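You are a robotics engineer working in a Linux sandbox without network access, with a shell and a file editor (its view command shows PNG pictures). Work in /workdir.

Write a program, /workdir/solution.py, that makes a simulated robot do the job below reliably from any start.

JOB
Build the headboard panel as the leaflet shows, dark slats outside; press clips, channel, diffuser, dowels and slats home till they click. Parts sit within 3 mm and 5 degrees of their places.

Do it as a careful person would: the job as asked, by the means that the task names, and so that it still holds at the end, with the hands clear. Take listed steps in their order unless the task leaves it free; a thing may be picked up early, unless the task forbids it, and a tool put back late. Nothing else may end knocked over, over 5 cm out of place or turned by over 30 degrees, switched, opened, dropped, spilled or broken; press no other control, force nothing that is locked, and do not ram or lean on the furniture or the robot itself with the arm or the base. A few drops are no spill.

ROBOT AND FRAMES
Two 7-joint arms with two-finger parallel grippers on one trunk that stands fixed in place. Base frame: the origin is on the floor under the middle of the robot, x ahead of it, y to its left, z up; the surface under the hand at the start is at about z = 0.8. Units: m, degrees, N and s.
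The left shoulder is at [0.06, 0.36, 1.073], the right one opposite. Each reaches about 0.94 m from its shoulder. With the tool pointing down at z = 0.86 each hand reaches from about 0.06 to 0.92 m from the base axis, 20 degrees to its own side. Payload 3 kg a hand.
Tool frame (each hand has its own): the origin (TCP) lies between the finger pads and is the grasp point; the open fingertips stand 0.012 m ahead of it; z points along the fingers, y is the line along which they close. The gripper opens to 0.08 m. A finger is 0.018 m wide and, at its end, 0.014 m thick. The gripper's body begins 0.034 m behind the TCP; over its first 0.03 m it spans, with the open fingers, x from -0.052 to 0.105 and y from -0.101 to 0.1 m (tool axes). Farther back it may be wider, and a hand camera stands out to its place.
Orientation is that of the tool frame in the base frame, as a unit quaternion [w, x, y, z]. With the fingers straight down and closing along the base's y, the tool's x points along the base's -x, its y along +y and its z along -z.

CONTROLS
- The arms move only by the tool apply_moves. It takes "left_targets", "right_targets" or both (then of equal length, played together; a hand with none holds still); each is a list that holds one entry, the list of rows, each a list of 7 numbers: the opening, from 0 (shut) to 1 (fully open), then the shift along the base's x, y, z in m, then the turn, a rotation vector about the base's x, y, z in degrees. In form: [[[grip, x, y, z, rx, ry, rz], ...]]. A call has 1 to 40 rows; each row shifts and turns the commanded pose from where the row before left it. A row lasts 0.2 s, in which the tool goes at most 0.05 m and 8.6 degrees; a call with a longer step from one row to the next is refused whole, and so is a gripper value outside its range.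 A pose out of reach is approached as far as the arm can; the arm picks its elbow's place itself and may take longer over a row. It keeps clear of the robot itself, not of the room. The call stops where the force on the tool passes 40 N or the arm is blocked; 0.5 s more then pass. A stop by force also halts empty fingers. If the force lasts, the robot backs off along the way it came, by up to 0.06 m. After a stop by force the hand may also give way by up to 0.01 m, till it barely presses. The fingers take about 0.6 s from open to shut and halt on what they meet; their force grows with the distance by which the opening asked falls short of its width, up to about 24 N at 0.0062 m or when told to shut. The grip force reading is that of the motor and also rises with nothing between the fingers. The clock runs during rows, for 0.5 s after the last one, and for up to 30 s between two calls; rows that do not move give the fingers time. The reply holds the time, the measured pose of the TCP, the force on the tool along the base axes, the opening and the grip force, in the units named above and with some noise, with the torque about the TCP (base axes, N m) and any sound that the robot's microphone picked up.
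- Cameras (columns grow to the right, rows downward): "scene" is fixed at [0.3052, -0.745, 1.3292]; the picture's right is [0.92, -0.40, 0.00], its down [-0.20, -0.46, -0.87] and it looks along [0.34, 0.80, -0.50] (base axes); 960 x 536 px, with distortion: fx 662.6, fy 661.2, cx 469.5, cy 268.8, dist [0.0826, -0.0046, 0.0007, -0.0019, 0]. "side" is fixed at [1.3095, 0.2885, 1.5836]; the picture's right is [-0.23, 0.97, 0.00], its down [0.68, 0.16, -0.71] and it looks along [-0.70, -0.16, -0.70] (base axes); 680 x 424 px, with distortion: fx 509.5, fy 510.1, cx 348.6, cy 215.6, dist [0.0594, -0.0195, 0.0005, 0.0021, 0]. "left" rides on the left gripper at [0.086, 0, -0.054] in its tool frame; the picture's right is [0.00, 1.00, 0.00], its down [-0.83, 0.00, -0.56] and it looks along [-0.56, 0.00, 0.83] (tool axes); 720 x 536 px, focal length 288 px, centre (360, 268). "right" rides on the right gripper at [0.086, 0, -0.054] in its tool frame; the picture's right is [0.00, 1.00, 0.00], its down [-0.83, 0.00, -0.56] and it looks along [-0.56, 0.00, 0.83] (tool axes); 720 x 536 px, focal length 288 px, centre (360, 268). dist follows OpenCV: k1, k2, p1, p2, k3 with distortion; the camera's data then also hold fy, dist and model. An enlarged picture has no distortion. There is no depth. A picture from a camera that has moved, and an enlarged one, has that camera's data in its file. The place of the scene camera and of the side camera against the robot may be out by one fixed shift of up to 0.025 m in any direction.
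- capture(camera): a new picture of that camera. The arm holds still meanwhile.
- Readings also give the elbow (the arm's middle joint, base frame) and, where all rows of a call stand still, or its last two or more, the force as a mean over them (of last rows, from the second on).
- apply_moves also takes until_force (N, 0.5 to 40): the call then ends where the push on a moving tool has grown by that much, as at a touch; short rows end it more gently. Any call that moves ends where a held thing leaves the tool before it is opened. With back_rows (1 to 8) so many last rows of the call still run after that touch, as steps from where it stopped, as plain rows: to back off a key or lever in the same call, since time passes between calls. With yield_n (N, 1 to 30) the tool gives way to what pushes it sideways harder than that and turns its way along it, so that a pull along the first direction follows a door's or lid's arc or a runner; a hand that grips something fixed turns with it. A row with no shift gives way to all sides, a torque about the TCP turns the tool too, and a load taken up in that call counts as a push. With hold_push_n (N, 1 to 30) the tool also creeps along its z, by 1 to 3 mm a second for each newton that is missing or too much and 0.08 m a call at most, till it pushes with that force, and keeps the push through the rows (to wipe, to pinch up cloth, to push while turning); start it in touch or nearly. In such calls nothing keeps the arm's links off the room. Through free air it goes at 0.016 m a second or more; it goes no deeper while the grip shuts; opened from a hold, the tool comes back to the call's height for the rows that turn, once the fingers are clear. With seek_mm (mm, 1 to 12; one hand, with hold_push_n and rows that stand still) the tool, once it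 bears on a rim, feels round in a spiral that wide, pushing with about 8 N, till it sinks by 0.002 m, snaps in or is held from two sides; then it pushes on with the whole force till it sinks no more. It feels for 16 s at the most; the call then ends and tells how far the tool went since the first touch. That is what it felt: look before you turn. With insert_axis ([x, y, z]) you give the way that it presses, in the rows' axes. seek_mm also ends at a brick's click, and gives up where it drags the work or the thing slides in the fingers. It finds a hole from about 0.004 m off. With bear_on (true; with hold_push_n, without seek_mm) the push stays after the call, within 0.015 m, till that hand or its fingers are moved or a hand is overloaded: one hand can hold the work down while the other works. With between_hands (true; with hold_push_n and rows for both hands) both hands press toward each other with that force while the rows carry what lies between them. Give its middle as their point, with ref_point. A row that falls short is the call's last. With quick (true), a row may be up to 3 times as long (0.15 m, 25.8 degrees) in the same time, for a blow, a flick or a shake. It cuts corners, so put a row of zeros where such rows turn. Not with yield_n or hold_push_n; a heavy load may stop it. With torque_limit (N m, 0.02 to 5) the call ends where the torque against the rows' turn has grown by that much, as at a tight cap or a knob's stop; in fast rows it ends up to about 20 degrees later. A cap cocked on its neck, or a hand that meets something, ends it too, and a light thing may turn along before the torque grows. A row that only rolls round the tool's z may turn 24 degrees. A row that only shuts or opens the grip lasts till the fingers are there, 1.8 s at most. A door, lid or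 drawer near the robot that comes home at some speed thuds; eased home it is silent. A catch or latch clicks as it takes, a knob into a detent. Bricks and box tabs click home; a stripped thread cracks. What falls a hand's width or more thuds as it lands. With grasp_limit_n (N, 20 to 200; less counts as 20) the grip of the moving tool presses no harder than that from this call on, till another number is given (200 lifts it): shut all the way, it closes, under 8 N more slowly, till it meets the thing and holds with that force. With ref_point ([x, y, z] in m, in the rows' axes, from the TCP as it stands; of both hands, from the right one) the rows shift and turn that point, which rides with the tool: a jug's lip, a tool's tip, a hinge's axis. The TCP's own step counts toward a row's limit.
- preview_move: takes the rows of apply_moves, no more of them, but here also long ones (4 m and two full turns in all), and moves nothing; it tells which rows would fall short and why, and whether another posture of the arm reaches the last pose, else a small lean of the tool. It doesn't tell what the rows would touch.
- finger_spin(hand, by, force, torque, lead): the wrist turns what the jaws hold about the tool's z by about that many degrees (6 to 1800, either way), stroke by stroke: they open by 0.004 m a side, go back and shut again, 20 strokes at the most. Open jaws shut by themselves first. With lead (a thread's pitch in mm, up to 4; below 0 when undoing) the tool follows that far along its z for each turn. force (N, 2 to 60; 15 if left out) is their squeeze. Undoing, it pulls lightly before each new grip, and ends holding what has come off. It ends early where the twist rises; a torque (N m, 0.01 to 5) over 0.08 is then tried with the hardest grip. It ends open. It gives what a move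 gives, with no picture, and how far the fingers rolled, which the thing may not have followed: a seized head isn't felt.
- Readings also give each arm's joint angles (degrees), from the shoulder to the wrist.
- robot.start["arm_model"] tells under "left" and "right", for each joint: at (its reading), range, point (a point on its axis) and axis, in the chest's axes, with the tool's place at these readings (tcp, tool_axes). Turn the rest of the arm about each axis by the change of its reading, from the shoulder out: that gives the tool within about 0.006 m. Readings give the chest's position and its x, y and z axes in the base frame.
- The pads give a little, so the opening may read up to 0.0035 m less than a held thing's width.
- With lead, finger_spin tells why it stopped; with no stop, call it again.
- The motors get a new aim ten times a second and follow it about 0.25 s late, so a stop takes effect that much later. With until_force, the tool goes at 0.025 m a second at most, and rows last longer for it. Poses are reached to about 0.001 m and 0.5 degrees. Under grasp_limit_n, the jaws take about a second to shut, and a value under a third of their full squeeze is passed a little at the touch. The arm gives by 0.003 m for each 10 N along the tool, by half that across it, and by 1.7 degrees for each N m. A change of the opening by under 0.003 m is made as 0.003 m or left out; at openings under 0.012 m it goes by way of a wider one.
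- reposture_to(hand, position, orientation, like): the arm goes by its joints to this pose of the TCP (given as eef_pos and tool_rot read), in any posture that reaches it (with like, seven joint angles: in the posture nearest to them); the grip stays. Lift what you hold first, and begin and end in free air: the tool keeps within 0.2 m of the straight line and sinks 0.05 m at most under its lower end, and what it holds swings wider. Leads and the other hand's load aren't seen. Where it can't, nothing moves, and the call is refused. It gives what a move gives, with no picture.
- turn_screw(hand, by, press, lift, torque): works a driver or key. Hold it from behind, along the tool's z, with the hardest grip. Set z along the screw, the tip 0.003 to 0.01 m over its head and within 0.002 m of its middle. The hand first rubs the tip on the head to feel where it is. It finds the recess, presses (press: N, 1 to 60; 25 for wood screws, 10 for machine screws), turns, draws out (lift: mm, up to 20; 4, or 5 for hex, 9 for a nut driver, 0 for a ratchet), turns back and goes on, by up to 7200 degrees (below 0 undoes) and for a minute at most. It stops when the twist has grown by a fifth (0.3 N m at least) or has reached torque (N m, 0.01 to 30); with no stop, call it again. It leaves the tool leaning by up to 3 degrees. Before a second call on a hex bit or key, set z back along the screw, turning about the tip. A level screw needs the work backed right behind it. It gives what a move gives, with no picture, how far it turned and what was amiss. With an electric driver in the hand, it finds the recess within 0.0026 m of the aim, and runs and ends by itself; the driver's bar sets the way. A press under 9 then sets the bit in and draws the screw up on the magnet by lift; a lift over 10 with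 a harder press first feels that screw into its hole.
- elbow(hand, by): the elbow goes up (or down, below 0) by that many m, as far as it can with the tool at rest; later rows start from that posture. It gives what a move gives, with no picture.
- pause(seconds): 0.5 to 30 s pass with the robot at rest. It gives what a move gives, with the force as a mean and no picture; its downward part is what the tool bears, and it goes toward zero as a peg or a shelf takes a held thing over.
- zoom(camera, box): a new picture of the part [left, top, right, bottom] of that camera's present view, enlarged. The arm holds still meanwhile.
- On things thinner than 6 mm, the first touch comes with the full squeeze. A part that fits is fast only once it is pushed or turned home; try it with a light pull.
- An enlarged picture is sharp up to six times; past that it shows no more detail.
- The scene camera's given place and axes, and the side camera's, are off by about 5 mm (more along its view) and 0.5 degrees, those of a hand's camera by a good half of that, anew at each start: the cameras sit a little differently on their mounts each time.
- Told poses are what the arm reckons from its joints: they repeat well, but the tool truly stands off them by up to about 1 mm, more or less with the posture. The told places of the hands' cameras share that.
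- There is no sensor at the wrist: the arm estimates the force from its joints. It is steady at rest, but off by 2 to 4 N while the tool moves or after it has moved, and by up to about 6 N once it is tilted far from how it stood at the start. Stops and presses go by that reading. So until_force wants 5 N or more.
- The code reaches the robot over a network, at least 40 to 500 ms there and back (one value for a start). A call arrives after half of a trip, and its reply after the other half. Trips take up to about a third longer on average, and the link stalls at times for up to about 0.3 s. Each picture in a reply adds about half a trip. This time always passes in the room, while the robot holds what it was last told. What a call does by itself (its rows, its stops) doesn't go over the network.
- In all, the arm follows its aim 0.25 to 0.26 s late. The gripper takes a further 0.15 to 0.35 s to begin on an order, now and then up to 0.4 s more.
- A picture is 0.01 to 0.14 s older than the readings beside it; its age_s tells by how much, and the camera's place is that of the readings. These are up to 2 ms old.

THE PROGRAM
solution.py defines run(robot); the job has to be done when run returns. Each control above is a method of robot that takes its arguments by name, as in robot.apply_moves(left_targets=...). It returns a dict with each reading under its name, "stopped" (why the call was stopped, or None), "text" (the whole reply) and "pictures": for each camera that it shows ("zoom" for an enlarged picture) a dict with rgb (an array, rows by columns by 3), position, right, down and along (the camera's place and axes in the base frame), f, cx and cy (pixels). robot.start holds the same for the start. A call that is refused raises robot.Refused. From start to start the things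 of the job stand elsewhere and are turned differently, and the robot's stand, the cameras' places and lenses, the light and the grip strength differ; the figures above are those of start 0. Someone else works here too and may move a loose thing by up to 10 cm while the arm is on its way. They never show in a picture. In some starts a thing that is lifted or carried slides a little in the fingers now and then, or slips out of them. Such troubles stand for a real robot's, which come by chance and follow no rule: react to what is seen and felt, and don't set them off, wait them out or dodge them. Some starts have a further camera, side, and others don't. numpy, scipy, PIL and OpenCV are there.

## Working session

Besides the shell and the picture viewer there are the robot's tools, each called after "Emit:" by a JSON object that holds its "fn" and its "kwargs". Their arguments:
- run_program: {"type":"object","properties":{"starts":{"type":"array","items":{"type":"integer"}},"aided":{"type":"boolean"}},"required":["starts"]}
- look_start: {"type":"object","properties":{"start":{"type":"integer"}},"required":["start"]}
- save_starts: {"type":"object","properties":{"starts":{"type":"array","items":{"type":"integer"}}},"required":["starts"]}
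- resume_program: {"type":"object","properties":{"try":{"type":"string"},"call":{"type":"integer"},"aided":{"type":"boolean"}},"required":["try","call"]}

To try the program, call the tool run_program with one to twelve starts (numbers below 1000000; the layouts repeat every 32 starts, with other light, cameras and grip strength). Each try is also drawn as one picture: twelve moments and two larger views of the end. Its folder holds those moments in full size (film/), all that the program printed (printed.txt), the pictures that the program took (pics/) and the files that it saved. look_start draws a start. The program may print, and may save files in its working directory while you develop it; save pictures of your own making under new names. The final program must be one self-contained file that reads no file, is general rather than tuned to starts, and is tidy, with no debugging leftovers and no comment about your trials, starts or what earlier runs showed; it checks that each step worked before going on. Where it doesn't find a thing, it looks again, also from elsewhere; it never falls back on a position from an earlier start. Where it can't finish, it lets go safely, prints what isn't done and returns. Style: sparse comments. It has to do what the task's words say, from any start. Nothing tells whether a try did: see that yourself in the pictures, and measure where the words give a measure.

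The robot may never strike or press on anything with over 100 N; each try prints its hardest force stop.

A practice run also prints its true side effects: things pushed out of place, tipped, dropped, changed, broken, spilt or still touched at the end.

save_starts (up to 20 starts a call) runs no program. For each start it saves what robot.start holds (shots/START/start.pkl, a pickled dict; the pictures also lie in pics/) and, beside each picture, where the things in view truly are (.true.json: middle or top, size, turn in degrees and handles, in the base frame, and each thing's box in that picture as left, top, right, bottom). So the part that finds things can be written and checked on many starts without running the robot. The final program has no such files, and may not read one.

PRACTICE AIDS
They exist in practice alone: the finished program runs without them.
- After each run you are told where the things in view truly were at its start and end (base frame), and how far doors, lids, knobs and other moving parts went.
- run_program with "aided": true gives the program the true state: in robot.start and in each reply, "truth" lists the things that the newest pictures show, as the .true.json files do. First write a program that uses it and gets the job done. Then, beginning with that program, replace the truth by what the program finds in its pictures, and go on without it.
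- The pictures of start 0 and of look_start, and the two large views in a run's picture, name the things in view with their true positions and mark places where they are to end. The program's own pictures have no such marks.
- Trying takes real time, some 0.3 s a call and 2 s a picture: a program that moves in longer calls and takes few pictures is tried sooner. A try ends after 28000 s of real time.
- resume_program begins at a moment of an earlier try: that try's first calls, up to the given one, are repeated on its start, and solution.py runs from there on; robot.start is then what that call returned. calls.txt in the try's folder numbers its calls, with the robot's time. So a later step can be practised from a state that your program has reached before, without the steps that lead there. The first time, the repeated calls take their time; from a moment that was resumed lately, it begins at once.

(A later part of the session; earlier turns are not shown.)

Emit:
{"fn": "run_program", "kwargs": {"starts": [32,33,34,35,36,37,38,39]}}

```text
start 32: the program ran to its end; ended at 103 s after 90 calls; force stops 0; side effects: none; picture: runs/014_start32/film.png
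truly, at the start (base frame, m): oak edge rail middle [0.69, -0.295, 0.82], turned 0.0 degrees; oak edge rail middle [0.69, -0.35, 0.82], turned 0.0 degrees; yellow diode bar middle [0.69, -0.189, 0.813], turned -96.0 degrees; steel channel clip middle [0.525, -0.082, 0.808], turned -97.0 degrees; steel channel clip middle [0.568, -0.179, 0.817], turned -54.0 degrees; aluminium light channel middle [0.725, -0.135, 0.816], turned -90.0 degrees; opal diffuser middle [0.725, -0.239, 0.815], turned -90.0 degrees; slat dowel middle [0.557, 0.525, 0.805], turned 105.0 degrees; slat dowel middle [0.785, 0.536, 0.805], turned 42.0 degrees; slat dowel middle [0.643, 0.421, 0.814], turned 80.0 degrees; slat dowel middle [0.668, 0.509, 0.805], turned 162.0 degrees; slat dowel middle [0.532, 0.24, 0.811], turned 143.0 degrees; slat dowel middle [0.548, 0.301, 0.814], turned 14.0 degrees; slat dowel middle [0.601, 0.325, 0.814], turned -22.0 degrees; slat dowel middle [0.526, 0.016, 0.805], turned 16.0 degrees; pale oak slat middle [0.766, 0.444, 0.818], turned 106.0 degrees
truly, at the end (base frame, m): oak edge rail middle [0.69, -0.295, 0.82], turned 0.0 degrees; oak edge rail middle [0.69, -0.35, 0.82], turned 0.0 degrees; yellow diode bar middle [0.69, -0.189, 0.813], turned -96.0 degrees; steel channel clip middle [0.525, -0.082, 0.808], turned -97.0 degrees; steel channel clip middle [0.568, -0.179, 0.817], turned -54.0 degrees; aluminium light channel middle [0.725, -0.135, 0.816], turned -90.0 degrees; opal diffuser middle [0.725, -0.239, 0.815], turned -90.0 degrees; slat dowel middle [0.557, 0.525, 0.805], turned 105.0 degrees; slat dowel middle [0.785, 0.536, 0.805], turned 42.0 degrees; slat dowel middle [0.643, 0.421, 0.814], turned 80.0 degrees; slat dowel middle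 [0.668, 0.509, 0.805], turned 162.0 degrees; slat dowel middle [0.532, 0.24, 0.811], turned 143.0 degrees; slat dowel middle [0.548, 0.301, 0.814], turned 14.0 degrees; slat dowel middle [0.601, 0.325, 0.814], turned -22.0 degrees; slat dowel middle [0.526, 0.016, 0.805], turned 16.0 degrees; pale oak slat middle [0.766, 0.444, 0.818], turned 106.0 degrees
f 288.1 288.1 [690.3  50.1 826.4] yaw -0.2 rv [0. 0.] [689.7  49.7 827. ] yaw -0.2 rv [0. 0.]

start 33: the program ran to its end; ended at 119 s after 90 calls; force stops 0; side effects: none; picture: runs/014_start33/film.png
truly, at the start (base frame, m): oak edge rail middle [0.69, -0.395, 0.82], turned 0.0 degrees; oak edge rail middle [0.67, -0.458, 0.82], turned -172.0 degrees; yellow diode bar middle [0.753, -0.286, 0.813], turned 89.0 degrees; steel channel clip middle [0.543, -0.225, 0.817], turned 19.0 degrees; steel channel clip middle [0.594, -0.293, 0.817], turned 58.0 degrees; aluminium light channel middle [0.795, -0.231, 0.816], turned 80.0 degrees; opal diffuser middle [0.725, -0.339, 0.815], turned -90.0 degrees; slat dowel middle [0.607, 0.33, 0.814], turned 10.0 degrees; slat dowel middle [0.652, 0.312, 0.814], turned -46.0 degrees; slat dowel middle [0.622, 0.421, 0.805], turned 105.0 degrees; slat dowel middle [0.548, 0.359, 0.814], turned 38.0 degrees; slat dowel middle [0.522, 0.27, 0.805], turned -145.0 degrees; slat dowel middle [0.542, 0.098, 0.814], turned -74.0 degrees; slat dowel middle [0.609, 0.239, 0.814], turned -13.0 degrees; slat dowel middle [0.597, 0.154, 0.814], turned 10.0 degrees; pale oak slat middle [0.786, 0.31, 0.818], turned -83.0 degrees
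truly, at the end (base frame, m): oak edge rail middle [0.69, -0.395, 0.82], turned 0.0 degrees; oak edge rail middle [0.67, -0.458, 0.82], turned -172.0 degrees; yellow diode bar middle [0.753, -0.286, 0.813], turned 89.0 degrees; steel channel clip middle [0.543, -0.225, 0.817], turned 19.0 degrees; steel channel clip middle [0.594, -0.293, 0.817], turned 58.0 degrees; aluminium light channel middle [0.795, -0.231, 0.816], turned 80.0 degrees; opal diffuser middle [0.725, -0.339, 0.815], turned -90.0 degrees; slat dowel middle [0.607, 0.33, 0.814], turned 10.0 degrees; slat dowel middle [0.652, 0.312, 0.814], turned -46.0 degrees; slat dowel middle [0.622, 0.421, 0.805], turned 105.0 degrees; slat dowel middle [0.548, 0.359, 0.814], turned 38.0 degrees; slat dowel middle [0.522, 0.27, 0.805], turned -145.0 degrees; slat dowel middle [0.542, 0.098, 0.814], turned -74.0 degrees; slat dowel middle [0.609, 0.239, 0.814], turned -13.0 degrees; slat dowel middle [0.597, 0.154, 0.814], turned 10.0 degrees; pale oak slat middle [0.786, 0.31, 0.818], turned -83.0 degrees
f 288.1 288.1 [690.3 -49.9 827.3] yaw -0.0 rv [0. 0.] [689.9 -49.7 827.5] yaw 0.1 rv [0. 0.]

start 34: the program ran to its end; ended at 117 s after 91 calls; force stops 0; side effects: none; picture: runs/014_start34/film.png
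truly, at the start (base frame, m): oak edge rail middle [0.54, -0.345, 0.82], turned 0.0 degrees; oak edge rail middle [0.488, -0.398, 0.82], turned 8.0 degrees; yellow diode bar middle [0.575, -0.237, 0.813], turned -90.0 degrees; steel channel clip middle [0.382, -0.331, 0.814], turned 133.0 degrees; steel channel clip middle [0.425, -0.26, 0.817], turned -90.0 degrees; aluminium light channel middle [0.575, -0.185, 0.816], turned -90.0 degrees; opal diffuser middle [0.575, -0.289, 0.815], turned -90.0 degrees; slat dowel middle [0.479, 0.292, 0.814], turned 46.0 degrees; slat dowel middle [0.517, 0.336, 0.814], turned -91.0 degrees; slat dowel middle [0.459, 0.345, 0.814], turned -94.0 degrees; slat dowel middle [0.393, 0.327, 0.814], turned -85.0 degrees; slat dowel middle [0.378, 0.364, 0.805], turned -168.0 degrees; slat dowel middle [0.425, 0.229, 0.824], turned -90.0 degrees; slat dowel middle [0.455, 0.165, 0.814], turned -17.0 degrees; slat dowel middle [0.368, 0.116, 0.805], turned 1.0 degrees; pale oak slat middle [0.667, 0.396, 0.818], turned 81.0 degrees
truly, at the end (base frame, m): oak edge rail middle [0.54, -0.345, 0.82], turned 0.0 degrees; oak edge rail middle [0.488, -0.398, 0.82], turned 8.0 degrees; yellow diode bar middle [0.575, -0.237, 0.813], turned -90.0 degrees; steel channel clip middle [0.382, -0.331, 0.814], turned 133.0 degrees; steel channel clip middle [0.425, -0.26, 0.817], turned -90.0 degrees; aluminium light channel middle [0.575, -0.185, 0.816], turned -90.0 degrees; opal diffuser middle [0.575, -0.289, 0.815], turned -90.0 degrees; slat dowel middle [0.479, 0.292, 0.814], turned 46.0 degrees; slat dowel middle [0.517, 0.336, 0.814], turned -91.0 degrees; slat dowel middle [0.459, 0.345, 0.814], turned -94.0 degrees; slat dowel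 middle [0.393, 0.327, 0.814], turned -85.0 degrees; slat dowel middle [0.378, 0.364, 0.805], turned -168.0 degrees; slat dowel middle [0.425, 0.229, 0.824], turned -90.0 degrees; slat dowel middle [0.455, 0.165, 0.814], turned -17.0 degrees; slat dowel middle [0.368, 0.116, 0.805], turned 1.0 degrees; pale oak slat middle [0.667, 0.396, 0.818], turned 81.0 degrees
f 288.1 288.1 [540.5   0.  827.9] yaw -0.1 rv [0. 0.] [539.6   0.  827.2] yaw 0.0 rv [0. 0.]

start 35: the program ran to its end; ended at 145 s after 90 calls; force stops 0; side effects: none; picture: runs/014_start35/film.png
truly, at the start (base frame, m): oak edge rail middle [0.69, -0.245, 0.82], turned 0.0 degrees; oak edge rail middle [0.69, -0.3, 0.82], turned 0.0 degrees; yellow diode bar middle [0.725, -0.137, 0.813], turned -90.0 degrees; steel channel clip middle [0.532, -0.026, 0.814], turned 62.0 degrees; steel channel clip middle [0.582, -0.134, 0.817], turned -87.0 degrees; aluminium light channel middle [0.725, -0.085, 0.816], turned -90.0 degrees; opal diffuser middle [0.725, -0.189, 0.815], turned -90.0 degrees; slat dowel middle [0.822, 0.402, 0.814], turned 57.0 degrees; slat dowel middle [0.701, 0.423, 0.814], turned -21.0 degrees; slat dowel middle [0.673, 0.418, 0.814], turned -77.0 degrees; slat dowel middle [0.779, 0.576, 0.805], turned -106.0 degrees; slat dowel middle [0.609, 0.309, 0.814], turned 55.0 degrees; slat dowel middle [0.525, 0.291, 0.805], turned 143.0 degrees; slat dowel middle [0.644, 0.389, 0.814], turned 88.0 degrees; slat dowel middle [0.523, 0.47, 0.805], turned 130.0 degrees; pale oak slat middle [0.643, 0.565, 0.816], turned -9.0 degrees
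truly, at the end (base frame, m): oak edge rail middle [0.69, -0.245, 0.82], turned 0.0 degrees; oak edge rail middle [0.69, -0.3, 0.82], turned 0.0 degrees; yellow diode bar middle [0.725, -0.137, 0.813], turned -90.0 degrees; steel channel clip middle [0.532, -0.026, 0.814], turned 62.0 degrees; steel channel clip middle [0.582, -0.134, 0.817], turned -87.0 degrees; aluminium light channel middle [0.725, -0.085, 0.816], turned -90.0 degrees; opal diffuser middle [0.725, -0.189, 0.815], turned -90.0 degrees; slat dowel middle [0.822, 0.402, 0.814], turned 57.0 degrees; slat dowel middle [0.701, 0.423, 0.814], turned -21.0 degrees; slat dowel middle [0.673, 0.418, 0.814], turned -77.0 degrees; slat dowel middle [0.779, 0.576, 0.805], turned -106.0 degrees; slat dowel middle [0.609, 0.309, 0.814], turned 55.0 degrees; slat dowel middle [0.525, 0.291, 0.805], turned 143.0 degrees; slat dowel middle [0.644, 0.389, 0.814], turned 88.0 degrees; slat dowel middle [0.523, 0.47, 0.805], turned 130.0 degrees; pale oak slat middle [0.643, 0.565, 0.816], turned -9.0 degrees
f 288.1 288.1 [690.1  99.6 828.3] yaw -0.2 rv [0. 0.] [689.8 101.2 827.2] yaw 0.1 rv [0. 0.]

start 36: the program ran to its end; ended at 124 s after 90 calls; force stops 0; side effects: none; picture: runs/014_start36/film.png
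truly, at the start (base frame, m): oak edge rail middle [0.69, -0.445, 0.82], turned 0.0 degrees; oak edge rail middle [0.69, -0.5, 0.82], turned 0.0 degrees; yellow diode bar middle [0.734, -0.321, 0.813], turned 90.0 degrees; steel channel clip middle [0.534, -0.314, 0.815], turned -133.0 degrees; steel channel clip middle [0.577, -0.391, 0.817], turned 128.0 degrees; aluminium light channel middle [0.725, -0.285, 0.816], turned -90.0 degrees; opal diffuser middle [0.725, -0.389, 0.815], turned -90.0 degrees; slat dowel middle [0.544, 0.306, 0.814], turned 4.0 degrees; slat dowel middle [0.693, 0.364, 0.805], turned 54.0 degrees; slat dowel middle [0.665, 0.376, 0.805], turned 165.0 degrees; slat dowel middle [0.52, 0.292, 0.805], turned -40.0 degrees; slat dowel middle [0.525, -0.116, 0.805], turned -145.0 degrees; slat dowel middle [0.61, 0.133, 0.814], turned -9.0 degrees; slat dowel middle [0.53, 0.096, 0.81], turned 150.0 degrees; slat dowel middle [0.528, 0.232, 0.805], turned 7.0 degrees; pale oak slat middle [0.725, 0.285, 0.818], turned -90.0 degrees
truly, at the end (base frame, m): oak edge rail middle [0.69, -0.445, 0.82], turned 0.0 degrees; oak edge rail middle [0.69, -0.5, 0.82], turned 0.0 degrees; yellow diode bar middle [0.734, -0.321, 0.813], turned 90.0 degrees; steel channel clip middle [0.534, -0.314, 0.815], turned -133.0 degrees; steel channel clip middle [0.577, -0.391, 0.817], turned 128.0 degrees; aluminium light channel middle [0.725, -0.285, 0.816], turned -90.0 degrees; opal diffuser middle [0.725, -0.389, 0.815], turned -90.0 degrees; slat dowel middle [0.544, 0.306, 0.814], turned 4.0 degrees; slat dowel middle [0.693, 0.364, 0.805], turned 54.0 degrees; slat dowel middle [0.665, 0.376, 0.805], turned 165.0 degrees; slat dowel middle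 [0.52, 0.292, 0.805], turned -40.0 degrees; slat dowel middle [0.525, -0.116, 0.805], turned -145.0 degrees; slat dowel middle [0.61, 0.133, 0.814], turned -9.0 degrees; slat dowel middle [0.53, 0.096, 0.81], turned 150.0 degrees; slat dowel middle [0.528, 0.232, 0.805], turned 7.0 degrees; pale oak slat middle [0.725, 0.285, 0.818], turned -90.0 degrees
f 288.1 288.1 [ 689.9 -100.1  827.3] yaw -0.0 rv [0. 0.] [ 689.9 -100.   827.2] yaw 0.1 rv [0. 0.]

start 37: the program ran to its end; ended at 112 s after 90 calls; force stops 0; side effects: none; picture: runs/014_start37/film.png
truly, at the start (base frame, m): oak edge rail middle [0.64, -0.373, 0.82], turned 180.0 degrees; oak edge rail middle [0.59, -0.45, 0.82], turned 0.0 degrees; yellow diode bar middle [0.625, -0.287, 0.813], turned -90.0 degrees; steel channel clip middle [0.468, -0.203, 0.817], turned 166.0 degrees; steel channel clip middle [0.488, -0.375, 0.817], turned 72.0 degrees; aluminium light channel middle [0.688, -0.242, 0.816], turned 98.0 degrees; opal diffuser middle [0.625, -0.339, 0.815], turned -90.0 degrees; slat dowel middle [0.429, 0.248, 0.805], turned 169.0 degrees; slat dowel middle [0.504, 0.43, 0.805], turned -43.0 degrees; slat dowel middle [0.462, 0.417, 0.805], turned -170.0 degrees; slat dowel middle [0.577, 0.377, 0.814], turned -31.0 degrees; slat dowel middle [0.508, 0.112, 0.814], turned -19.0 degrees; slat dowel middle [0.446, 0.138, 0.814], turned -58.0 degrees; slat dowel middle [0.445, 0.108, 0.814], turned -85.0 degrees; slat dowel middle [0.418, -0.132, 0.805], turned 116.0 degrees; pale oak slat middle [0.625, 0.335, 0.818], turned -90.0 degrees
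truly, at the end (base frame, m): oak edge rail middle [0.64, -0.373, 0.82], turned 180.0 degrees; oak edge rail middle [0.59, -0.45, 0.82], turned 0.0 degrees; yellow diode bar middle [0.625, -0.287, 0.813], turned -90.0 degrees; steel channel clip middle [0.468, -0.203, 0.817], turned 166.0 degrees; steel channel clip middle [0.488, -0.375, 0.817], turned 72.0 degrees; aluminium light channel middle [0.688, -0.242, 0.816], turned 98.0 degrees; opal diffuser middle [0.625, -0.339, 0.815], turned -90.0 degrees; slat dowel middle [0.429, 0.248, 0.805], turned 169.0 degrees; slat dowel middle [0.504, 0.43, 0.805], turned -43.0 degrees; slat dowel middle [0.462, 0.417, 0.805], turned -170.0 degrees; slat dowel middle [0.577, 0.377, 0.814], turned -31.0 degrees; slat dowel middle [0.508, 0.112, 0.814], turned -19.0 degrees; slat dowel middle [0.446, 0.138, 0.814], turned -58.0 degrees; slat dowel middle [0.445, 0.108, 0.814], turned -85.0 degrees; slat dowel middle [0.418, -0.132, 0.805], turned 116.0 degrees; pale oak slat middle [0.625, 0.335, 0.818], turned -90.0 degrees
f 288.1 288.1 [589.5 -50.8 827.5] yaw -0.2 rv [0. 0.] [589.7 -49.9 827.5] yaw 0.0 rv [0. 0.]

start 38: the program ran to its end; ended at 115 s after 90 calls; force stops 0; side effects: none; picture: runs/014_start38/film.png
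truly, at the start (base frame, m): oak edge rail middle [0.69, -0.345, 0.82], turned 0.0 degrees; oak edge rail middle [0.69, -0.4, 0.82], turned 0.0 degrees; yellow diode bar middle [0.725, -0.237, 0.813], turned -90.0 degrees; steel channel clip middle [0.528, -0.174, 0.811], turned 101.0 degrees; steel channel clip middle [0.598, -0.28, 0.817], turned 138.0 degrees; aluminium light channel middle [0.725, -0.185, 0.816], turned -90.0 degrees; opal diffuser middle [0.725, -0.289, 0.815], turned -90.0 degrees; slat dowel middle [0.793, 0.403, 0.814], turned 2.0 degrees; slat dowel middle [0.539, 0.443, 0.805], turned 117.0 degrees; slat dowel middle [0.571, 0.427, 0.814], turned -154.0 degrees; slat dowel middle [0.605, 0.351, 0.814], turned -112.0 degrees; slat dowel middle [0.548, 0.122, 0.814], turned 156.0 degrees; slat dowel middle [0.544, 0.076, 0.814], turned -124.0 degrees; slat dowel middle [0.611, 0.219, 0.814], turned 61.0 degrees; slat dowel middle [0.525, 0.333, 0.805], turned 5.0 degrees; pale oak slat middle [0.685, 0.529, 0.809], turned 149.0 degrees
truly, at the end (base frame, m): oak edge rail middle [0.69, -0.345, 0.82], turned 0.0 degrees; oak edge rail middle [0.69, -0.4, 0.82], turned 0.0 degrees; yellow diode bar middle [0.725, -0.237, 0.813], turned -90.0 degrees; steel channel clip middle [0.528, -0.174, 0.811], turned 101.0 degrees; steel channel clip middle [0.598, -0.28, 0.817], turned 138.0 degrees; aluminium light channel middle [0.725, -0.185, 0.816], turned -90.0 degrees; opal diffuser middle [0.725, -0.289, 0.815], turned -90.0 degrees; slat dowel middle [0.793, 0.403, 0.814], turned 2.0 degrees; slat dowel middle [0.539, 0.443, 0.805], turned 117.0 degrees; slat dowel middle [0.571, 0.427, 0.814], turned -154.0 degrees; slat dowel middle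 [0.605, 0.351, 0.814], turned -112.0 degrees; slat dowel middle [0.548, 0.122, 0.814], turned 156.0 degrees; slat dowel middle [0.544, 0.076, 0.814], turned -124.0 degrees; slat dowel middle [0.611, 0.219, 0.814], turned 61.0 degrees; slat dowel middle [0.525, 0.333, 0.805], turned 5.0 degrees; pale oak slat middle [0.685, 0.529, 0.809], turned 149.0 degrees
f 288.1 288.1 [690.   -0.  827.1] yaw -0.1 rv [0. 0.] [689.9  -0.1 827.5] yaw 0.0 rv [0. 0.]

start 39: the program ran to its end; ended at 110 s after 90 calls; force stops 0; side effects: none; picture: runs/014_start39/film.png
truly, at the start (base frame, m): oak edge rail middle [0.527, -0.387, 0.82], turned -3.0 degrees; oak edge rail middle [0.49, -0.45, 0.82], turned 0.0 degrees; yellow diode bar middle [0.525, -0.287, 0.813], turned -90.0 degrees; steel channel clip middle [0.402, -0.253, 0.817], turned -64.0 degrees; steel channel clip middle [0.353, -0.315, 0.817], turned 62.0 degrees; aluminium light channel middle [0.622, -0.229, 0.816], turned 87.0 degrees; opal diffuser middle [0.525, -0.339, 0.815], turned -90.0 degrees; slat dowel middle [0.44, 0.426, 0.805], turned 157.0 degrees; slat dowel middle [0.521, 0.372, 0.814], turned -73.0 degrees; slat dowel middle [0.609, 0.373, 0.814], turned 52.0 degrees; slat dowel middle [0.349, 0.434, 0.805], turned 170.0 degrees; slat dowel middle [0.335, -0.071, 0.812], turned -156.0 degrees; slat dowel middle [0.419, 0.101, 0.814], turned -10.0 degrees; slat dowel middle [0.404, 0.18, 0.814], turned 43.0 degrees; slat dowel middle [0.409, 0.234, 0.814], turned 17.0 degrees; pale oak slat middle [0.525, 0.335, 0.818], turned -90.0 degrees
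truly, at the end (base frame, m): oak edge rail middle [0.527, -0.387, 0.82], turned -3.0 degrees; oak edge rail middle [0.49, -0.45, 0.82], turned 0.0 degrees; yellow diode bar middle [0.525, -0.287, 0.813], turned -90.0 degrees; steel channel clip middle [0.402, -0.253, 0.817], turned -64.0 degrees; steel channel clip middle [0.353, -0.315, 0.817], turned 62.0 degrees; aluminium light channel middle [0.622, -0.229, 0.816], turned 87.0 degrees; opal diffuser middle [0.525, -0.339, 0.815], turned -90.0 degrees; slat dowel middle [0.44, 0.426, 0.805], turned 157.0 degrees; slat dowel middle [0.521, 0.372, 0.814], turned -73.0 degrees; slat dowel middle [0.609, 0.373, 0.814], turned 52.0 degrees; slat dowel middle [0.349, 0.434, 0.805], turned 170.0 degrees; slat dowel middle [0.335, -0.071, 0.812], turned -156.0 degrees; slat dowel middle [0.419, 0.101, 0.814], turned -10.0 degrees; slat dowel middle [0.404, 0.18, 0.814], turned 43.0 degrees; slat dowel middle [0.409, 0.234, 0.814], turned 17.0 degrees; pale oak slat middle [0.525, 0.335, 0.818], turned -90.0 degrees
f 288.1 288.1 [490.2 -50.  827.4] yaw -0.1 rv [0. 0.] [490.2 -50.  827. ] yaw 0.0 rv [0. 0.]
```

```bash
cd /workdir && ls && cat build.sh && wc -l src/*.py
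```

```text
__pycache__
build.sh
cal1.py
cal2.py
cal3.py
cal4.py
cal5.py
calib_0.pkl
calib_2.pkl
dev.py
dims.py
dims2.py
ex1.py
ex2.py
ex3.py
ex4.py
ex5.py
ex6.py
ex_head.py
ex_util.py
kin.py
lg.sh
lib.py
m.png
m2.png
montage.py
pics
runs
shots
solution.py
src
start0
t.py
v1.py
v2.py
#!/bin/bash
# build.sh [extra files]: concatenates src/[a-y]_*.py and extras into solution.py
cd /workdir; cat src/[a-y]_*.py "$@" > solution.py; cp solution.py lib.py; python3 -m py_compile solution.py
  127 src/a_core.py
  160 src/b_fit.py
  153 src/c_hand.py
  115 src/d_board.py
   26 src/f_job.py
  581 total
```

```bash
cd /workdir && cat src/a_core.py src/b_fit.py
```

```text
"""Assembles the headboard panel: rails, clips, channel, diode bar, diffuser, dowels, slats."""
import cv2
import numpy as np
from scipy import ndimage as ndi
from scipy.optimize import least_squares
from scipy.spatial.transform import Rotation

MM = 1e-3
UP = np.array([0.0, 0.0, 1.0])
DOWN = np.diag([-1.0, 1.0, -1.0])
TIP = 12.4 * MM
LENS = np.array([0.086, 0.0, -0.054])
LENS_AXES = np.array([[0, 1, 0], [-0.82682, 0, -0.56246], [-0.56246, 0, 0.82682]]).T
WIDTH, HEIGHT = 720, 536


class Trouble(Exception):
    pass


def vec(*values):
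    return np.array(values, float)


def unit(v):
    return v / np.maximum(np.linalg.norm(v, axis=-1, keepdims=True), 1e-12)


def turn(rotvec):
    return Rotation.from_rotvec(rotvec, degrees=True).as_matrix()


def rotvec(R):
    return Rotation.from_matrix(R).as_rotvec(degrees=True)


def rx(angle):
    return turn([angle, 0, 0])


def ry(angle):
    return turn([0, angle, 0])


def rz(angle):
    return turn([0, 0, angle])


def wrap(angle, period=360.0):
    return (angle + period / 2) % period - period / 2


def heading(v):
    return np.degrees(np.arctan2(v[1], v[0]))


class Pose:
    def __init__(self, p, R=np.eye(3)):
        self.p, self.R = np.array(p, float), np.array(R, float)

    def __matmul__(self, other):
        if isinstance(other, Pose):
            return Pose(self.p + self.R @ other.p, self.R @ other.R)
        return np.asarray(other) @ self.R.T + self.p

    def inv(self):
        return Pose(-self.R.T @ self.p, self.R.T)

    def moved(self, shift):
        return Pose(self.p + shift, self.R)

    @property
    def yaw(self):
        return heading(self.R[:, 0])


def downward(p, yaw=0.0, tilt=0.0):
    """Tool pose with the fingers down; a positive tilt lifts the camera."""
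    return Pose(p, rz(yaw) @ ry(tilt) @ DOWN)


class View:
    """A hand camera's picture together with the pose of that hand."""

    def __init__(self, picture, tool, hand):
        self.rgb = picture["rgb"]
        self.f, self.centre = picture["f"], vec(picture["cx"], picture["cy"]) - 0.5
        self.tool, self.opening = tool, hand.width
        self.camera = tool @ hand.mount
        self.cache = {}

    def project(self, points):
        q = (points - self.camera.p) @ self.camera.R
        depth = np.maximum(q[..., 2], 1e-3)
        return self.centre + self.f * q[..., :2] / depth[..., None], depth

    def inside(self, uv, margin=2):
        return ((uv > margin) & (uv < vec(WIDTH, HEIGHT) - 1 - margin)).all(-1)

    def ray(self, uv):
        d = (np.asarray(uv, float) - self.centre) / self.f
        return np.concatenate([d, np.ones_like(d[..., :1])], -1) @ self.camera.R.T

    def on_level(self, uv, z):
        d = self.ray(uv)
        return self.camera.p + d * (z - self.camera.p[2]) / d[..., 2:]

    def smooth(self, sigma):
        key = round(max(sigma, 0.6), 1)
        if key not in self.cache:
            self.cache[key] = cv2.GaussianBlur(self.rgb.astype(np.float32), (0, 0), key)
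        return self.cache[key]


def sample(image, uv):
    flat = uv.reshape(-1, 2).astype(np.float32)
    count = len(flat)
    flat = np.resize(flat, (count // 1024 + 1, 1024, 2))
    out = cv2.remap(image, flat, None, cv2.INTER_LINEAR, borderMode=cv2.BORDER_REPLICATE)
    return out.reshape((-1,) + image.shape[2:])[:count].reshape(uv.shape[:-1] + image.shape[2:])


def level_grid(low, high, step, z):
    xs, ys = np.arange(low[0], high[0], step), np.arange(low[1], high[1], step)
    return np.stack([*np.meshgrid(xs, ys, indexing="ij"), np.full((len(xs), len(ys)), z)], -1)


def blocked(points, eye, middles, halves):
    """Whether the line of sight from each point to the eye passes through one of the boxes."""
    if not len(middles):
        return np.zeros(len(points), bool)
    d = (eye - points)[:, None]
    d = np.where(abs(d) < 1e-9, 1e-9, d)
    a, b = (middles - halves - points[:, None]) / d, (middles + halves - points[:, None]) / d
    enter, leave = np.minimum(a, b).max(-1), np.maximum(a, b).min(-1)
    return ((enter < leave) & (leave > 0) & (enter < 1)).any(1)


def behind_fingers(view, points, margin=0.3 * MM):
    w = view.opening / 2 / MM
    boxes = MM * np.array([box for s in (-1, 1) for box in (
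        (0, s * (w + 7), 2, 9, 6.6, 8), (0, s * (w + 12), -10, 9.5, 6, 4), (0, s * (w + 18), -26, 11, 10, 12))]
                          + [(0, 0, -70, 30, 101, 36)])
    local = view.tool.inv()
    return blocked(local @ points, local @ view.camera.p, boxes[:, :3], boxes[:, 3:] + margin)


class Shape:
    """Edge model in mm, x along the part: boxes with rounded edges, holes along z, or a rod."""

    def __init__(self, name, size, boxes=None, bevel=0.3, holes=(), rod=False):
        self.name, self.size, self.rod = name, MM * vec(*size), rod
        boxes = np.array([(0, 0, 0, *size, bevel)] if boxes is None else boxes, float) * MM
        self.middles, self.halves, self.bevels = boxes[:, :3], boxes[:, 3:6] / 2, boxes[:, 6]
        self.holes = np.array(holes, float).reshape(-1, 4) * MM
        self.corners = np.array([[x, y, z] for x in (-.5, .5) for y in (-.5, .5) for z in (-.5, .5)]) * self.size
        rows = []
        for middle, half, radius in zip(self.middles, self.halves, self.bevels):
            for along, a, b in (np.roll(np.eye(3), -k, 0) for k in range(3)):
                reach = half @ along - radius
                count = int(np.clip(np.sqrt(abs(reach) / MM) * 3, 1, 30))
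                for t in (np.arange(count) + 0.5) / count * 2 - 1:
                    for u, v in ((a, b), (a, -b), (-a, b), (-a, -b)):
                        core = middle + along * t * reach + (u + v) * (half - radius)
                        rows.append([*core, *along, *u, *v, radius])
        self.rows = np.array(rows)

    def edges(self, eye):
        """Points and directions of the edges seen from the eye, in the part's frame."""
        if self.rod:
            return self.rod_edges(eye)
        core, along, u, v, radius = np.split(self.rows, [3, 6, 9, 12], 1)
        fu, fv = ((eye - core) * u).sum(1, keepdims=True), ((eye - core) * v).sum(1, keepdims=True)
        crease = (fu > 0) & (fv > 0)
        normal = unit(np.where(crease, u + v, abs(fv) * u + abs(fu) * v))
        keep = (((fu > 0) | (fv > 0)) & ~(crease & (radius > 1.5 * MM)))[:, 0]
        points, along = (core + radius * normal)[keep], along[keep]
        outside = points + 0.3 * MM * normal[keep]
        for x, radius, low, high in self.holes:
            ring, tangent = circle(20)
            ring = vec(x, 0, high if eye[2] > 0 else low) + radius * ring
            points, along = np.r_[points, ring], np.r_[along, tangent]
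            outside = np.r_[outside, ring + 0.3 * MM * np.sign(eye[2]) * UP]
        seen = ~blocked(outside, eye, self.middles, self.halves - 0.3 * self.bevels[:, None])
        return points[seen], along[seen]

    def rod_edges(self, eye):
        half, radius, chamfer = self.size[0] / 2, self.size[1] / 2, self.bevels[0]
        across = vec(0, eye[1], eye[2])
        cosine = radius / np.linalg.norm(across)
        toward = unit(across)
        aside = np.cross([1, 0, 0], toward) * np.sqrt(1 - cosine ** 2)
        xs = np.linspace(-1, 1, 12)[:, None] * vec(half - 2 * chamfer, 0, 0)
        points = [xs + radius * (cosine * toward + s * aside) for s in (-1, 1)]
        along = [np.tile(vec(1, 0, 0), (24, 1))]
        ring, tangent = (np.roll(a, 1, 1) for a in circle(24))
        for s in (-1, 1):
            for x, r, flat in ((half, radius - chamfer, True), (half - chamfer, radius, False)):
                rim = vec(s * x, 0, 0) + r * ring
                sight = unit(eye - rim)
                end, side = s * sight[:, 0], (sight * ring).sum(1)
                seen = (end + side > 0) & (end < 0) if flat else (end + side > 0) != (side > 0)
                seen |= flat & (end > 0)
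                points.append(rim[seen])
                along.append(tangent[seen])
        return np.concatenate(points), np.concatenate(along)


def circle(count):
    a = np.linspace(0, 2 * np.pi, count, endpoint=False)
    return np.stack([np.cos(a), np.sin(a), 0 * a], -1), np.stack([-np.sin(a), np.cos(a), 0 * a], -1)


def seek_edges(view, points, along, reach):
    """For each model point the nearest strong edge across it: its pixel, normal and weight."""
    uv, depth = view.project(points)
    tangent = unit(view.project(points + 0.1 * MM * along)[0] - uv)
    normal = tangent[:, ::-1] * [1, -1]
    scale = view.f / depth
    span = np.maximum(reach * scale, 2.5)
    steps = np.linspace(-1, 1, 21)
    sigma = max(np.median(span) / 8, 0.8)
    line = uv[:, None] + normal[:, None] * (span[:, None] * steps)[..., None]
    image = view.smooth(2 ** (round(2 * np.log2(sigma)) / 2))
    colour = np.sqrt(sum(sample(image, line + tangent[:, None] * k * 1.5 * sigma) for k in (-1, 0, 1)) / 3 + 4)
    slope = np.linalg.norm(np.gradient(colour, axis=1), axis=-1) * (10 * sigma / span)[:, None]
    peak = (slope[:, 1:-1] >= slope[:, :-2]) & (slope[:, 1:-1] >= slope[:, 2:])
    k = 1 + (peak * slope[:, 1:-1] * np.exp(-1.5 * steps[1:-1] ** 2)).argmax(1)
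    a, b, c = (slope[np.arange(len(k)), k + d] for d in (-1, 0, 1))
    offset = (steps[k] + 0.1 * np.clip((a - c) / (2 * (a - 2 * b + c) - 1e-9), -0.5, 0.5)) * span
    weight = peak.any(1) * b ** 2 / (b ** 2 + 0.12 ** 2) * view.inside(line[:, 0]) * view.inside(line[:, -1])
    return uv + normal * offset[:, None], normal, weight


def visible_edges(shape, pose, view):
    points, along = shape.edges(pose.inv() @ view.camera.p)
    points, along = pose @ points, along @ pose.R.T
    seen = view.inside(view.project(points)[0], 4) & ~behind_fingers(view, points)
    return points[seen], along[seen]


def fit_pose(shape, pose, views, reaches=(3, 1.5, 0.8, 0.5), slack=(20, 20, 20, 20, 20, 20), prior=None):
    """Refines a pose on the pictures' edges; slack (mm, degrees, own axes) ties it to the prior.

    Returns the pose and the share of the model's edges that were found.
    """
    prior = prior or pose
    stiffness = np.diag(1 / vec(*slack) ** 2)
    quality = 0.0
    for reach in np.repeat(reaches, 2):
        J, gaps, weights = [], [], []
        for view in views:
            points, along = visible_edges(shape, pose, view)
            if len(points) < 5:
                continue
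            target, normal, weight = seek_edges(view, points, along, reach * MM)
            uv, depth = view.project(points)
            slant = ((uv - view.centre) * normal).sum(1, keepdims=True) / view.f
            push = np.c_[normal, -slant] @ view.camera.R.T @ prior.R
            lever = (points - pose.p) @ prior.R / MM
            J.append(np.c_[push, np.radians(np.cross(lever, push))])
            gaps.append(((target - uv) * normal).sum(1) * depth / view.f / MM)
            weights.append(weight)
        if not J:
            return pose, 0.0
        J, gaps, weights = map(np.concatenate, (J, gaps, weights))
        drift = np.r_[(pose.p - prior.p) @ prior.R / MM, rotvec(prior.R.T @ pose.R)]
        step = np.zeros(6)
        for _ in range(4):
            w = weights / (1 + ((gaps - J @ step) / (0.35 * reach)) ** 2) / (0.6 * reach) ** 2
            step = np.linalg.solve(J.T @ (w[:, None] * J) + stiffness, J.T @ (w * gaps) - stiffness @ drift)
        pose = Pose(pose.p + prior.R @ step[:3] * MM, turn(prior.R @ step[3:]) @ pose.R)
        quality = np.mean(weights * np.exp(-((gaps - J @ step) / max(0.4, reach / 2)) ** 2))
    return pose, quality


RAIL = Shape("rail", (250, 22, 22), holes=[(x, 3.7, -11, 11) for x in (-78, 78)])
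CLIP = Shape("clip", (15.8, 22.6, 15.8), [(0, 0, -6.05, 15.75, 18.9, 3.6, 0.15), (0, -10.38, 0, 15.75, 1.85, 15.7, 0.15),
                                          (0, 10.38, 0, 15.75, 1.85, 15.7, 0.15)], holes=[(0, 3.5, -7.85, -4.25)])
CHANNEL = Shape("channel", (190, 18, 15), [(0, 0, -6.6, 190, 14.4, 1.8, 0.4), (0, -8.1, 0, 190, 1.8, 15, 0.5),
                                           (0, 8.1, 0, 190, 1.8, 15, 0.5)])
BAR = Shape("diode bar", (186, 12, 8), bevel=1.0)
DIFFUSER = Shape("diffuser", (190, 18, 13), [(0, 0, 1.3, 190, 18, 10.4, 3.2), (0, 0, -4, 188, 13.8, 5, 1.0)])
DOWEL = Shape("dowel", (30, 10, 10), bevel=1.25, rod=True)
PALE = Shape("pale slat", (190, 30, 18), holes=[(x, 5.7, -9, 9) for x in (-60, 60)])
DARK = Shape("dark slat", (190, 30, 18), holes=[(x, 5.7, -9, 9) for x in (-60, 60)])
RACK = Shape("rack", (265, 25.5, 10), holes=[(34 * k - 119, 5.5, -5, 5) for k in range(8)])
```

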